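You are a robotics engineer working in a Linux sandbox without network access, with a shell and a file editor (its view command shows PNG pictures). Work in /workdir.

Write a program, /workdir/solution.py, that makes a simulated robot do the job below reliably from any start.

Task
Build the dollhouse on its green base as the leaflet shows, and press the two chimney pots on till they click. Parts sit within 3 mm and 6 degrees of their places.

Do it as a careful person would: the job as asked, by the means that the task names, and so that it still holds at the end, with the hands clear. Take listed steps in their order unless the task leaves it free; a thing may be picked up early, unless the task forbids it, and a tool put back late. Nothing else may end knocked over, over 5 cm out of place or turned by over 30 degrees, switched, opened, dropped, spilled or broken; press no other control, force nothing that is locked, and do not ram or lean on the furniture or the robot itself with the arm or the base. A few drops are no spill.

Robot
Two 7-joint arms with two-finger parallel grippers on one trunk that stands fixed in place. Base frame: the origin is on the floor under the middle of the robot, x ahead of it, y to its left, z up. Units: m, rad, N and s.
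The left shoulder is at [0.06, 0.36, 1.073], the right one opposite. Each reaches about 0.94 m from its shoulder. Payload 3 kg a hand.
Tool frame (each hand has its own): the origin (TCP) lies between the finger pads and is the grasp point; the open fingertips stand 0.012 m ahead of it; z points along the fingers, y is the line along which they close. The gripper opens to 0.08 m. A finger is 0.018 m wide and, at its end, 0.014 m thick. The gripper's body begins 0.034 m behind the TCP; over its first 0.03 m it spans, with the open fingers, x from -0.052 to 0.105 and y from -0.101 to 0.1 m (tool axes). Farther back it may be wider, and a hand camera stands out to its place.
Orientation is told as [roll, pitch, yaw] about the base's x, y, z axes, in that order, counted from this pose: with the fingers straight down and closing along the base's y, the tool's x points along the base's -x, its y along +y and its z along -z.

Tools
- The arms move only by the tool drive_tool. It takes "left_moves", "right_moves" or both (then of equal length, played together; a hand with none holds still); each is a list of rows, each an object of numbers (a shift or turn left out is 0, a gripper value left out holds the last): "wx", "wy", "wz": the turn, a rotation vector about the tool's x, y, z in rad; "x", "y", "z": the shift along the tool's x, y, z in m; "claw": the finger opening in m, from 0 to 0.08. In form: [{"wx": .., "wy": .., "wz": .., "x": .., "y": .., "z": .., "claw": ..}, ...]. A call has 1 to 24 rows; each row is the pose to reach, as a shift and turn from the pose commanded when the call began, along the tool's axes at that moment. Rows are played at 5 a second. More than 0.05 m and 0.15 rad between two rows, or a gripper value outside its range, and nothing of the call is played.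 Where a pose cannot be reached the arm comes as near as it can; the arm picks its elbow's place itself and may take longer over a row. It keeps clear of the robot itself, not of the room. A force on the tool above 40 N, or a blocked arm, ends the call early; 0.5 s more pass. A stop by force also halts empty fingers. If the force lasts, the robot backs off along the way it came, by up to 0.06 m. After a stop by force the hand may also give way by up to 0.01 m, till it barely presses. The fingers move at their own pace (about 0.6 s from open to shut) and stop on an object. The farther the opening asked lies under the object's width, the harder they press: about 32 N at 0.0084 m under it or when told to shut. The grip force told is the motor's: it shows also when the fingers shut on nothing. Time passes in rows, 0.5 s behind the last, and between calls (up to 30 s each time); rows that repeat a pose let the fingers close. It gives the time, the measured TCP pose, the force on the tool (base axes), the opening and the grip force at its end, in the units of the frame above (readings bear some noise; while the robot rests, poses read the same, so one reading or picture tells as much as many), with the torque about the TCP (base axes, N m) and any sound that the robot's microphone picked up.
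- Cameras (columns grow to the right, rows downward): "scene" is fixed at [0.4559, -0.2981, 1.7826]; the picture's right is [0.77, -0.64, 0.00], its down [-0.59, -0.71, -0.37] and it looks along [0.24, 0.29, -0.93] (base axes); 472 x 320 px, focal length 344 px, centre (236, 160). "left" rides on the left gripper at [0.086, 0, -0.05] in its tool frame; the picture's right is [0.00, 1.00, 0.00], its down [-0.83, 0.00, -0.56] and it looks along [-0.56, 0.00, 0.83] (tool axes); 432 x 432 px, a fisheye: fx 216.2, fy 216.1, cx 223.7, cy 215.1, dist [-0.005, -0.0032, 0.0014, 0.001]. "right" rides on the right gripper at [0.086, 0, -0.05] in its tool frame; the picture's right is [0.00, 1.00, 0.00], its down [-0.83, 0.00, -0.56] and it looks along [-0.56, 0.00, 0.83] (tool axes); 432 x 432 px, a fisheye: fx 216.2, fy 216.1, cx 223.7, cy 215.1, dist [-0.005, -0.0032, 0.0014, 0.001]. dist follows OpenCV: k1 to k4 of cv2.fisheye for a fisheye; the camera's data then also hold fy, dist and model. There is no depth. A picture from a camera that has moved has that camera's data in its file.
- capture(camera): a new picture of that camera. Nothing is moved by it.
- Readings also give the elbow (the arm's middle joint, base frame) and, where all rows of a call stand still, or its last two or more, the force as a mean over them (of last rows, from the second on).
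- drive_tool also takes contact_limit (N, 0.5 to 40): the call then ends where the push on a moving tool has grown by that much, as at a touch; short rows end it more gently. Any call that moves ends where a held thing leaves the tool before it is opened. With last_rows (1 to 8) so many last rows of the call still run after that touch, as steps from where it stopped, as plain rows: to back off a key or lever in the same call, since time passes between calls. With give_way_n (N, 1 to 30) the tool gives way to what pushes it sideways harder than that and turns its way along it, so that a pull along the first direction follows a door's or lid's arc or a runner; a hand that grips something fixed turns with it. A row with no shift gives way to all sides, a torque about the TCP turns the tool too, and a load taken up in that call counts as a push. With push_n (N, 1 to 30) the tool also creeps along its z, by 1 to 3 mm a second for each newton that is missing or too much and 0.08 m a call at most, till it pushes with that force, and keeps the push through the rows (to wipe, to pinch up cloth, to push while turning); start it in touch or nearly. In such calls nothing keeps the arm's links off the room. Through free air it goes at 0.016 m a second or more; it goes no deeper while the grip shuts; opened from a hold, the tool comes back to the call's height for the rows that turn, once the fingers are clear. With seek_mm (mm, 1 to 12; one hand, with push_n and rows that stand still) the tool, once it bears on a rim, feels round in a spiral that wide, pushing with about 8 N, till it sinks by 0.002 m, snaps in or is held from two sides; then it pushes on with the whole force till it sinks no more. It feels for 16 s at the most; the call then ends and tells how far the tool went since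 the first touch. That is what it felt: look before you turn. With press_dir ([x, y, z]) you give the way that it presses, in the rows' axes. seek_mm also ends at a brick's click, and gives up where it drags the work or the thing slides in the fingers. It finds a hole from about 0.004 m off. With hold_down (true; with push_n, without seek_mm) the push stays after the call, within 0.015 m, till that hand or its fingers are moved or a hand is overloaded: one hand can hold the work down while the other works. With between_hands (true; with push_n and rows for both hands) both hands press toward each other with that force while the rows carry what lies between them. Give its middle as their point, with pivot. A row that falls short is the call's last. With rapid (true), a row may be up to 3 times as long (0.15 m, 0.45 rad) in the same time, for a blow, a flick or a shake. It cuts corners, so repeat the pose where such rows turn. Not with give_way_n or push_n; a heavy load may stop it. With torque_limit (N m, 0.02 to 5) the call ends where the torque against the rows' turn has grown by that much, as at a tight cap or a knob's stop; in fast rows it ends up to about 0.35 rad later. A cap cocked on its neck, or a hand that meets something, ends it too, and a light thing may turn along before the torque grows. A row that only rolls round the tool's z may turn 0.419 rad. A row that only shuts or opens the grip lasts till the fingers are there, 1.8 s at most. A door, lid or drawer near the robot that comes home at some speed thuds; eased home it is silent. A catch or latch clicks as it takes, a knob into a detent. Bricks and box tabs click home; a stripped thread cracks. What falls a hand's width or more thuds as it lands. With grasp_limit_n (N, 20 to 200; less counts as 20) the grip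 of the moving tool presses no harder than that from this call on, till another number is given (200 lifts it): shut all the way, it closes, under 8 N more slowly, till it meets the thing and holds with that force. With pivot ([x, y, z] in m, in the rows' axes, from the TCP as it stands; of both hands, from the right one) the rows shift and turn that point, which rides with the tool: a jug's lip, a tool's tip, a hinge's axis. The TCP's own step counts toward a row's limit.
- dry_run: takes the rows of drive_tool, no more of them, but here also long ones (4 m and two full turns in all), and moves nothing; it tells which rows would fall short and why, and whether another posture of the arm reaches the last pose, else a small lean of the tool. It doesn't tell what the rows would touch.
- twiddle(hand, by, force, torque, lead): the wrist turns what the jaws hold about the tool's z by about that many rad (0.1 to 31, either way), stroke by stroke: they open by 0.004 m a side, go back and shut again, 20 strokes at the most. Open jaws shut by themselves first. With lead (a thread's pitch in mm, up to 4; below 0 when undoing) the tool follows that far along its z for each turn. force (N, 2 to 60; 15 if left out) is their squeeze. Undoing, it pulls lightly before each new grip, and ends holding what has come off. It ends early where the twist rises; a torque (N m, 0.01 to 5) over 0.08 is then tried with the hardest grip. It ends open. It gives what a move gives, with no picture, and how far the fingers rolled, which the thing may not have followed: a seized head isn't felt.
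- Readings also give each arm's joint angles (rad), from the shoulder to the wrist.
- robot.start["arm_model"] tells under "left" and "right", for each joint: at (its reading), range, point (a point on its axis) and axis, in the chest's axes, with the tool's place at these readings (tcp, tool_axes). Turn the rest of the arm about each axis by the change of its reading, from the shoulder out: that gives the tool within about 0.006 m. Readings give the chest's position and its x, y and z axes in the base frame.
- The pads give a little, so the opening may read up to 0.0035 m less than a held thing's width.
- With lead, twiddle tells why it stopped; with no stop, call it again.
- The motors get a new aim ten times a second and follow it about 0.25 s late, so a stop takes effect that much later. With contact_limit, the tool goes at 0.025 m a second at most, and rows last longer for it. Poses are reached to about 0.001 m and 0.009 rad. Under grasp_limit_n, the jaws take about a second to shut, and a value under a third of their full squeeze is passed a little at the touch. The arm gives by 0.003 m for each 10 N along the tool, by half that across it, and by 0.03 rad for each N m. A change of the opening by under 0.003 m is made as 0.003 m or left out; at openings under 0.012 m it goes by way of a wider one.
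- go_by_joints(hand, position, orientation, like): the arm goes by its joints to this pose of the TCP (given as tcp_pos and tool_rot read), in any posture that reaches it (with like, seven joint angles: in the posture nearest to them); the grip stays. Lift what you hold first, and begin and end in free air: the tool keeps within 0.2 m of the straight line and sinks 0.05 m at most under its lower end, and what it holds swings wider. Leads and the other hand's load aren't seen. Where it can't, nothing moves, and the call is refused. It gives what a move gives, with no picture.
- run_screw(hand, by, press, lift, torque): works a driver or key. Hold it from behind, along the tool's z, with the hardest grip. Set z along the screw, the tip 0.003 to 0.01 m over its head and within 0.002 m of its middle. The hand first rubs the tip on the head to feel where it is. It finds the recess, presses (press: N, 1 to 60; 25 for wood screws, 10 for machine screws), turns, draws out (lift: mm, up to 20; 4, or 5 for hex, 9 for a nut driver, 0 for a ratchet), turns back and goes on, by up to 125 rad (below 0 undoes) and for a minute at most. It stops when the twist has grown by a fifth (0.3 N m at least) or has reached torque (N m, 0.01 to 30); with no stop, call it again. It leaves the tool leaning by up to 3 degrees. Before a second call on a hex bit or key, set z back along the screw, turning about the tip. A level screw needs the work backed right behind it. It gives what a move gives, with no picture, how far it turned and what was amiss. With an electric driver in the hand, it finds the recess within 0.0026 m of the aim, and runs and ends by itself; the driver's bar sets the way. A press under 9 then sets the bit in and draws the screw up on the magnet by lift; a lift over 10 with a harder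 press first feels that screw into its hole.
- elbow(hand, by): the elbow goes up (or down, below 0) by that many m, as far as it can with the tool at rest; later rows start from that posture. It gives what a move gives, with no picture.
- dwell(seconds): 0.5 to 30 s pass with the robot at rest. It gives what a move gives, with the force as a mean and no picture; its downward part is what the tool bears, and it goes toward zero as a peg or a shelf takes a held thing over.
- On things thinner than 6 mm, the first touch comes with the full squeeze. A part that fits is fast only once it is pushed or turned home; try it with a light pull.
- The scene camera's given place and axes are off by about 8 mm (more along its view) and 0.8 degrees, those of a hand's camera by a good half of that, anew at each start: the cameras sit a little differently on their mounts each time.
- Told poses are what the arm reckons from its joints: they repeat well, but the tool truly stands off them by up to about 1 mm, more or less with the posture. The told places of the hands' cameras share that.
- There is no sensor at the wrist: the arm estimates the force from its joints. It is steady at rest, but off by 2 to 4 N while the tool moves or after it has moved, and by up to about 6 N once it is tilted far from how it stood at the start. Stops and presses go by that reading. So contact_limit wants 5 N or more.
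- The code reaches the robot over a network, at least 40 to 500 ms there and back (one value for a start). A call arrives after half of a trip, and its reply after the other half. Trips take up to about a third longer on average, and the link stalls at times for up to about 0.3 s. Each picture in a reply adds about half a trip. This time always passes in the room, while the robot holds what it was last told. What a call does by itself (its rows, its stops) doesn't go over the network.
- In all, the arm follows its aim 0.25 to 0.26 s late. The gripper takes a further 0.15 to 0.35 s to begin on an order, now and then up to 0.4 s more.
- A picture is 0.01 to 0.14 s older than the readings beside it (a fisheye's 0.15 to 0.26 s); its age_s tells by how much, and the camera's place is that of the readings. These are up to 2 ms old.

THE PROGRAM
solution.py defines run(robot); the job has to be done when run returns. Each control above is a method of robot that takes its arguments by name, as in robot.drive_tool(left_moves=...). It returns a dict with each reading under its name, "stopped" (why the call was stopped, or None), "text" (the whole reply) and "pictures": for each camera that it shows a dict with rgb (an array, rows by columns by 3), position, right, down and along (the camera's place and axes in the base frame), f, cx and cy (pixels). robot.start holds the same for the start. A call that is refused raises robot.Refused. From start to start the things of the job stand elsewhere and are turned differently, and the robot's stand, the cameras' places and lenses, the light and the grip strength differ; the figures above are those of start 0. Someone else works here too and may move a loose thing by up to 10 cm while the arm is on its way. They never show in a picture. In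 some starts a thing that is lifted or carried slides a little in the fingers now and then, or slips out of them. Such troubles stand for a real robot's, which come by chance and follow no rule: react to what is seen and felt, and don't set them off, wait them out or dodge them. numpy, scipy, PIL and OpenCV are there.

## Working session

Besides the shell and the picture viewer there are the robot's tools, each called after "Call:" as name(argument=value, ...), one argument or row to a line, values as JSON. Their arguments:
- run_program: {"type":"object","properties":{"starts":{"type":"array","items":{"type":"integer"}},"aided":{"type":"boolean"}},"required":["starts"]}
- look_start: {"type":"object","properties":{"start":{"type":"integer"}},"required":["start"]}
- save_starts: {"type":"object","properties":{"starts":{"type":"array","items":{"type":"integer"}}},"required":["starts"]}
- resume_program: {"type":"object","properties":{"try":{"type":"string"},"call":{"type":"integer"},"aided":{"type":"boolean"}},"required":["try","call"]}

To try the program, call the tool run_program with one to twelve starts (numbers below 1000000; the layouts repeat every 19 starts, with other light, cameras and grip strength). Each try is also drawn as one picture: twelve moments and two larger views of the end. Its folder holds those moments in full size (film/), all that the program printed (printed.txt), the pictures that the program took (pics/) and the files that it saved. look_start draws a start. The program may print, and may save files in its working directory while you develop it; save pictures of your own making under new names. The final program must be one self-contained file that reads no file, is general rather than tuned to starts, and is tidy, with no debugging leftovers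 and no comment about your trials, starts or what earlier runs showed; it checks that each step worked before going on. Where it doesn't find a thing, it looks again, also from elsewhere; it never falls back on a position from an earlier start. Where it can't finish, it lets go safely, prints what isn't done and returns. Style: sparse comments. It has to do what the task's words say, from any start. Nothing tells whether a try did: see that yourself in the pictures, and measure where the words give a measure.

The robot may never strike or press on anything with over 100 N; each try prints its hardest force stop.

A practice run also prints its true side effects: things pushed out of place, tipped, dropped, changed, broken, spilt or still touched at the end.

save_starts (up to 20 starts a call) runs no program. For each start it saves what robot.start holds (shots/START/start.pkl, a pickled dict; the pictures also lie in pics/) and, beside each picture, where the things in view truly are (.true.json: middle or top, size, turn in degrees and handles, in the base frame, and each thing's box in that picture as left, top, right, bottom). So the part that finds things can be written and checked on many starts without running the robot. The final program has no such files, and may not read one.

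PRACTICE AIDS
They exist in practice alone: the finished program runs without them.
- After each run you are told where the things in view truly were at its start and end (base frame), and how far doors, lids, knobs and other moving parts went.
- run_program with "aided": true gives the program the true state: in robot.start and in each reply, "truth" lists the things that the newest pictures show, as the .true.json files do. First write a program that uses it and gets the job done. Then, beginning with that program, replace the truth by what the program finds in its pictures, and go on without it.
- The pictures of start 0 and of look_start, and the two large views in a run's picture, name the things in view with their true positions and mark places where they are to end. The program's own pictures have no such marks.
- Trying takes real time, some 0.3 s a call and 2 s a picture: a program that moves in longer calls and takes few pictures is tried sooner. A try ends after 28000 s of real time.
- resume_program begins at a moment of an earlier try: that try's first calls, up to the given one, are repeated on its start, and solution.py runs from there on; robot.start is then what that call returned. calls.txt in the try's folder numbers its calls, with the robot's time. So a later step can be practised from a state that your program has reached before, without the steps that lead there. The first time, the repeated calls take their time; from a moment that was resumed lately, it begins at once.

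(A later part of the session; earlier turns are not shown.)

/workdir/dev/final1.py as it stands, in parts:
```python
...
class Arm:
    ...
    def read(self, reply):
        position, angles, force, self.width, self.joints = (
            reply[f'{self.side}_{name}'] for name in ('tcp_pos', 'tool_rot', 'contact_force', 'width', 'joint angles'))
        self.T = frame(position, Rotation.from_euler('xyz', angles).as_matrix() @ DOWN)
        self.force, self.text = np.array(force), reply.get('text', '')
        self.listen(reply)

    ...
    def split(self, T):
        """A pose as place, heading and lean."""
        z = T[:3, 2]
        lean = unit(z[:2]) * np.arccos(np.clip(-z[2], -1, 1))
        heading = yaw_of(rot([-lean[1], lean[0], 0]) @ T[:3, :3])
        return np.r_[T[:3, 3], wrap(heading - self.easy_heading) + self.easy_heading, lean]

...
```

View /workdir/runs/037_start1305/film.png

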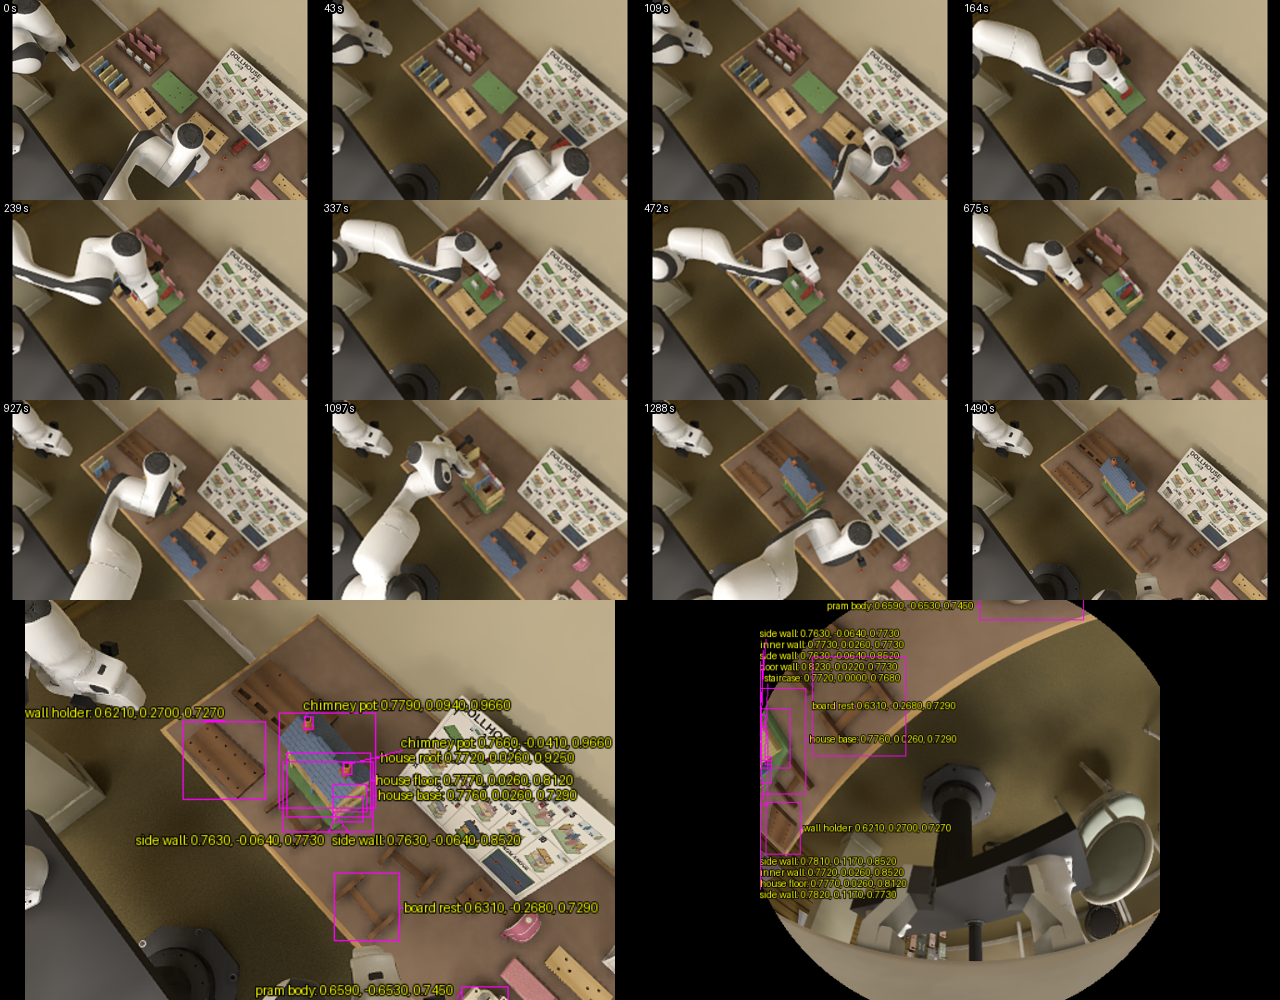

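```bash
cd /workdir; timeout 100 python - <<'E'
import glob,json,cv2,numpy as np,itertools
base={1300:(.776,.047,-84),1301:(.772,.03,-92),1302:(.757,.015,-97),1303:(.781,.027,-97),1304:(.788,.024,-92),1305:(.776,.026,-96),1306:(.771,.013,-104),1307:(.759,.043,-89),1308:(.809,.031,-91),1309:(.79,.043,-91),1310:(.789,.01,-90),1311:(.792,.031,-95)}
tiles=[]
for s in base:
    fs=sorted(f for f in glob.glob(f'runs/037_start{s}/pics/*.png') if 'scene' not in f)
    runs=[(k,list(g)) for k,g in itertools.groupby(fs,lambda f:f.split('_')[-1][:-4])]
    lefts=[g for k,g in runs if k=='left' and len(g)>8][-2:]
    print(s,[(k[0],len(g)) for k,g in runs])
    for g in lefts:
        im=cv2.imread(g[-1])[70:330,70:380]; im=cv2.resize(im,None,fx=1.05,fy=1.05,interpolation=cv2.INTER_CUBIC)
        cv2.putText(im,f'{s} {g[-1][-12:-9]}',(3,14),0,.5,(0,255,255)); tiles.append(im)
while len(tiles)%6: tiles.append(tiles[0]*0)
cv2.imwrite('v/a.png',np.vstack([np.hstack(tiles[k:k+6]) for k in range(0,len(tiles),6)]))
E
```

```text
1300 [('l', 1), ('r', 1), ('l', 7), ('r', 12), ('l', 33), ('r', 6), ('l', 21), ('r', 4), ('l', 10), ('r', 6), ('l', 1), ('r', 17)]
1301 [('l', 1), ('r', 1), ('l', 7), ('r', 13), ('l', 34), ('r', 6), ('l', 28), ('r', 2), ('l', 1), ('r', 4), ('l', 16), ('r', 6), ('l', 1), ('r', 15)]
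1302 [('l', 1), ('r', 1), ('l', 7), ('r', 12), ('l', 36), ('r', 6), ('l', 33), ('r', 5), ('l', 1), ('r', 16)]
1303 [('l', 1), ('r', 1), ('l', 7), ('r', 13), ('l', 35), ('r', 5), ('l', 31), ('r', 7), ('l', 1), ('r', 17)]
1304 [('l', 1), ('r', 1), ('l', 7), ('r', 13), ('l', 39), ('r', 6), ('l', 40), ('r', 6), ('l', 1), ('r', 22)]
1305 [('l', 1), ('r', 1), ('l', 7), ('r', 12), ('l', 17), ('r', 2), ('l', 1), ('r', 1), ('l', 2), ('r', 1), ('l', 2), ('r', 2), ('l', 1), ('r', 1), ('l', 2), ('r', 1), ('l', 33), ('r', 7), ('l', 25), ('r', 4), ('l', 14), ('r', 2), ('l', 1), ('r', 4), ('l', 4), ('r', 8), ('l', 1), ('r', 16), ('l', 2), ('r', 1), ('l', 7), ('r', 5)]
1306 [('l', 1), ('r', 1), ('l', 7), ('r', 12), ('l', 43), ('r', 7), ('l', 34), ('r', 12), ('l', 1), ('r', 14), ('l', 4), ('r', 9)]
1307 [('l', 1), ('r', 1), ('l', 7), ('r', 12), ('l', 42), ('r', 7), ('l', 32), ('r', 8), ('l', 1), ('r', 18), ('l', 4), ('r', 10)]
1308 [('l', 1), ('r', 1), ('l', 7), ('r', 12), ('l', 41), ('r', 7), ('l', 46), ('r', 5), ('l', 1), ('r', 11), ('l', 4), ('r', 5)]
1309 [('l', 1), ('r', 1), ('l', 7), ('r', 13), ('l', 33), ('r', 6), ('l', 33), ('r', 8), ('l', 1), ('r', 18)]
1310 [('l', 1), ('r', 1), ('l', 7), ('r', 12), ('l', 40), ('r', 6), ('l', 34), ('r', 6), ('l', 1), ('r', 22)]
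1311 [('l', 1), ('r', 1), ('l', 7), ('r', 12), ('l', 34), ('r', 8), ('l', 38), ('r', 6), ('l', 1), ('r', 11), ('l', 4), ('r', 5)]
```

View /workdir/v/a.png

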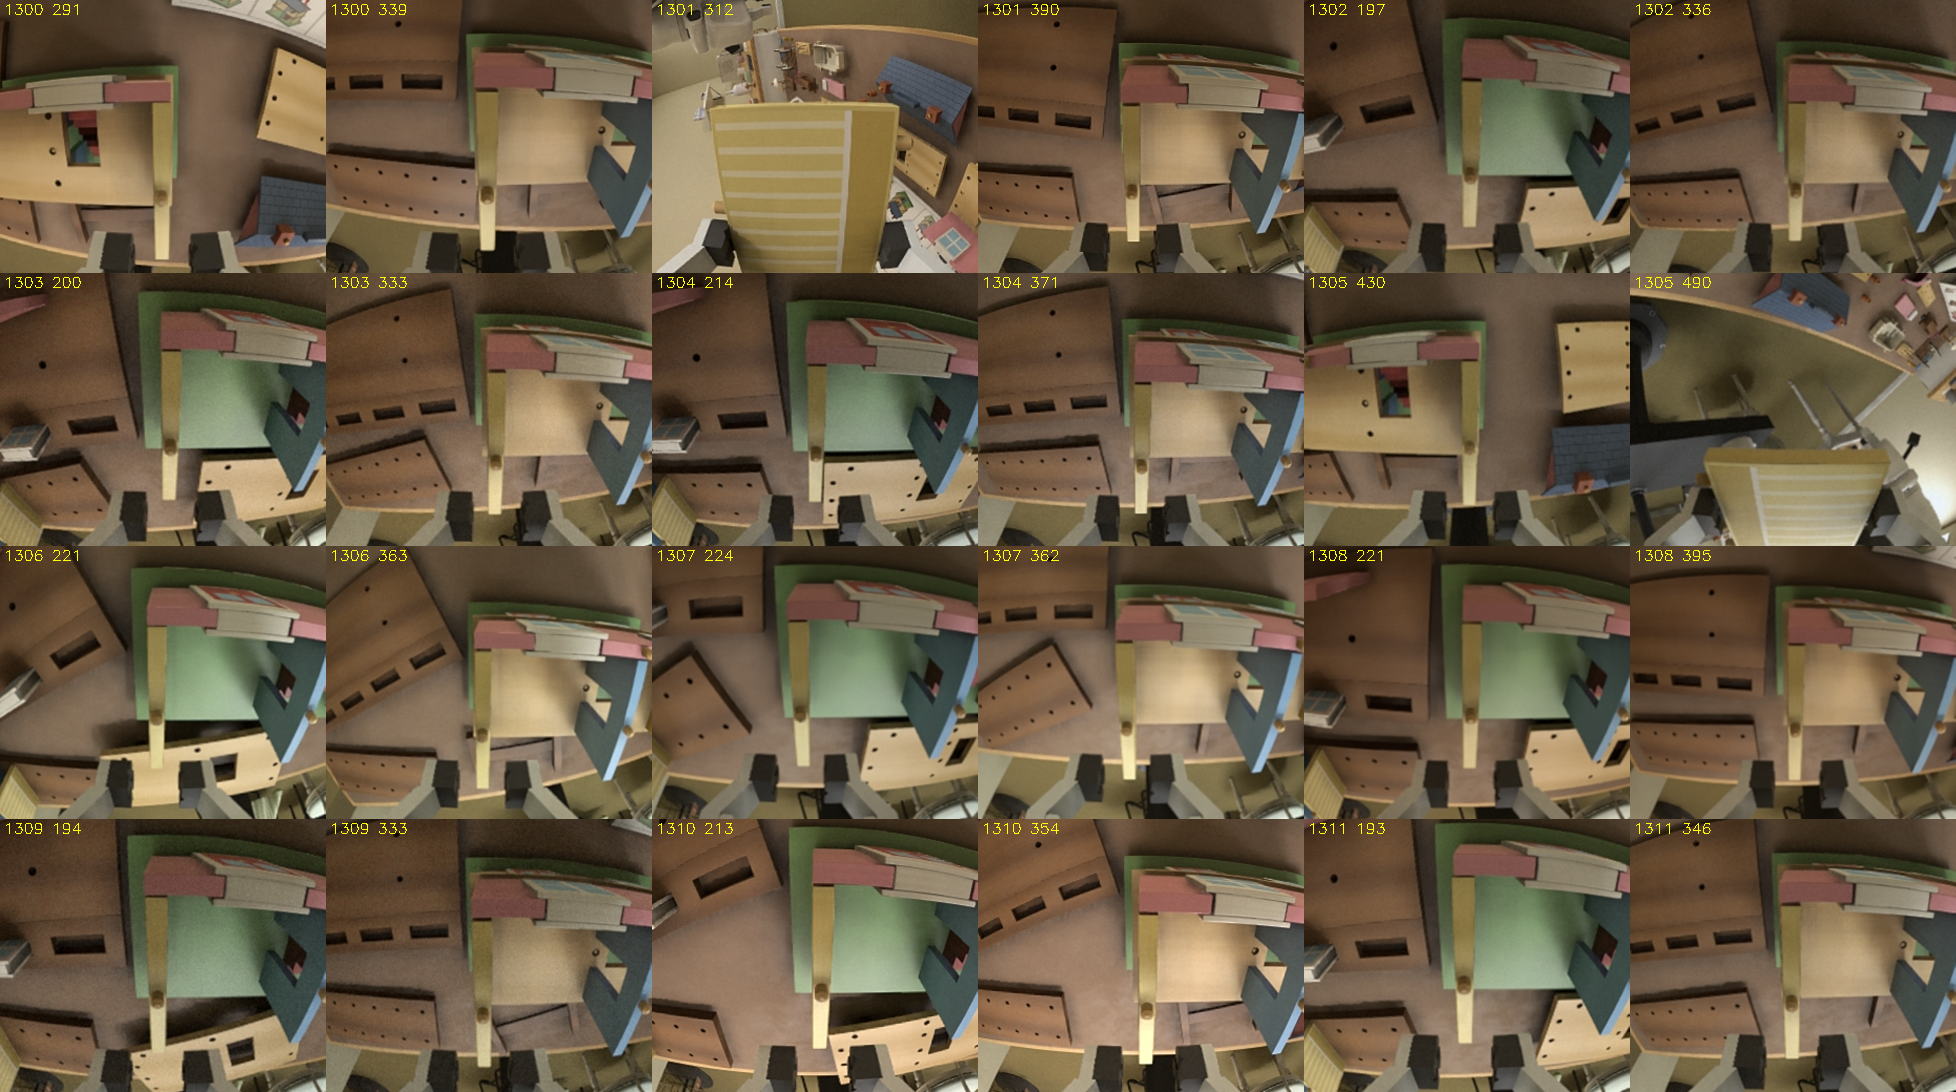

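```bash
cd /workdir && cmp solution.py dev/final1.py && echo same && python3 -c "import ast;ast.parse(open('solution.py').read());print('parses')" && wc -l solution.py && grep -nE "open\(|pickle|truth|\.load\(" solution.py | head
```

```text
same
parses
2174 solution.py
```

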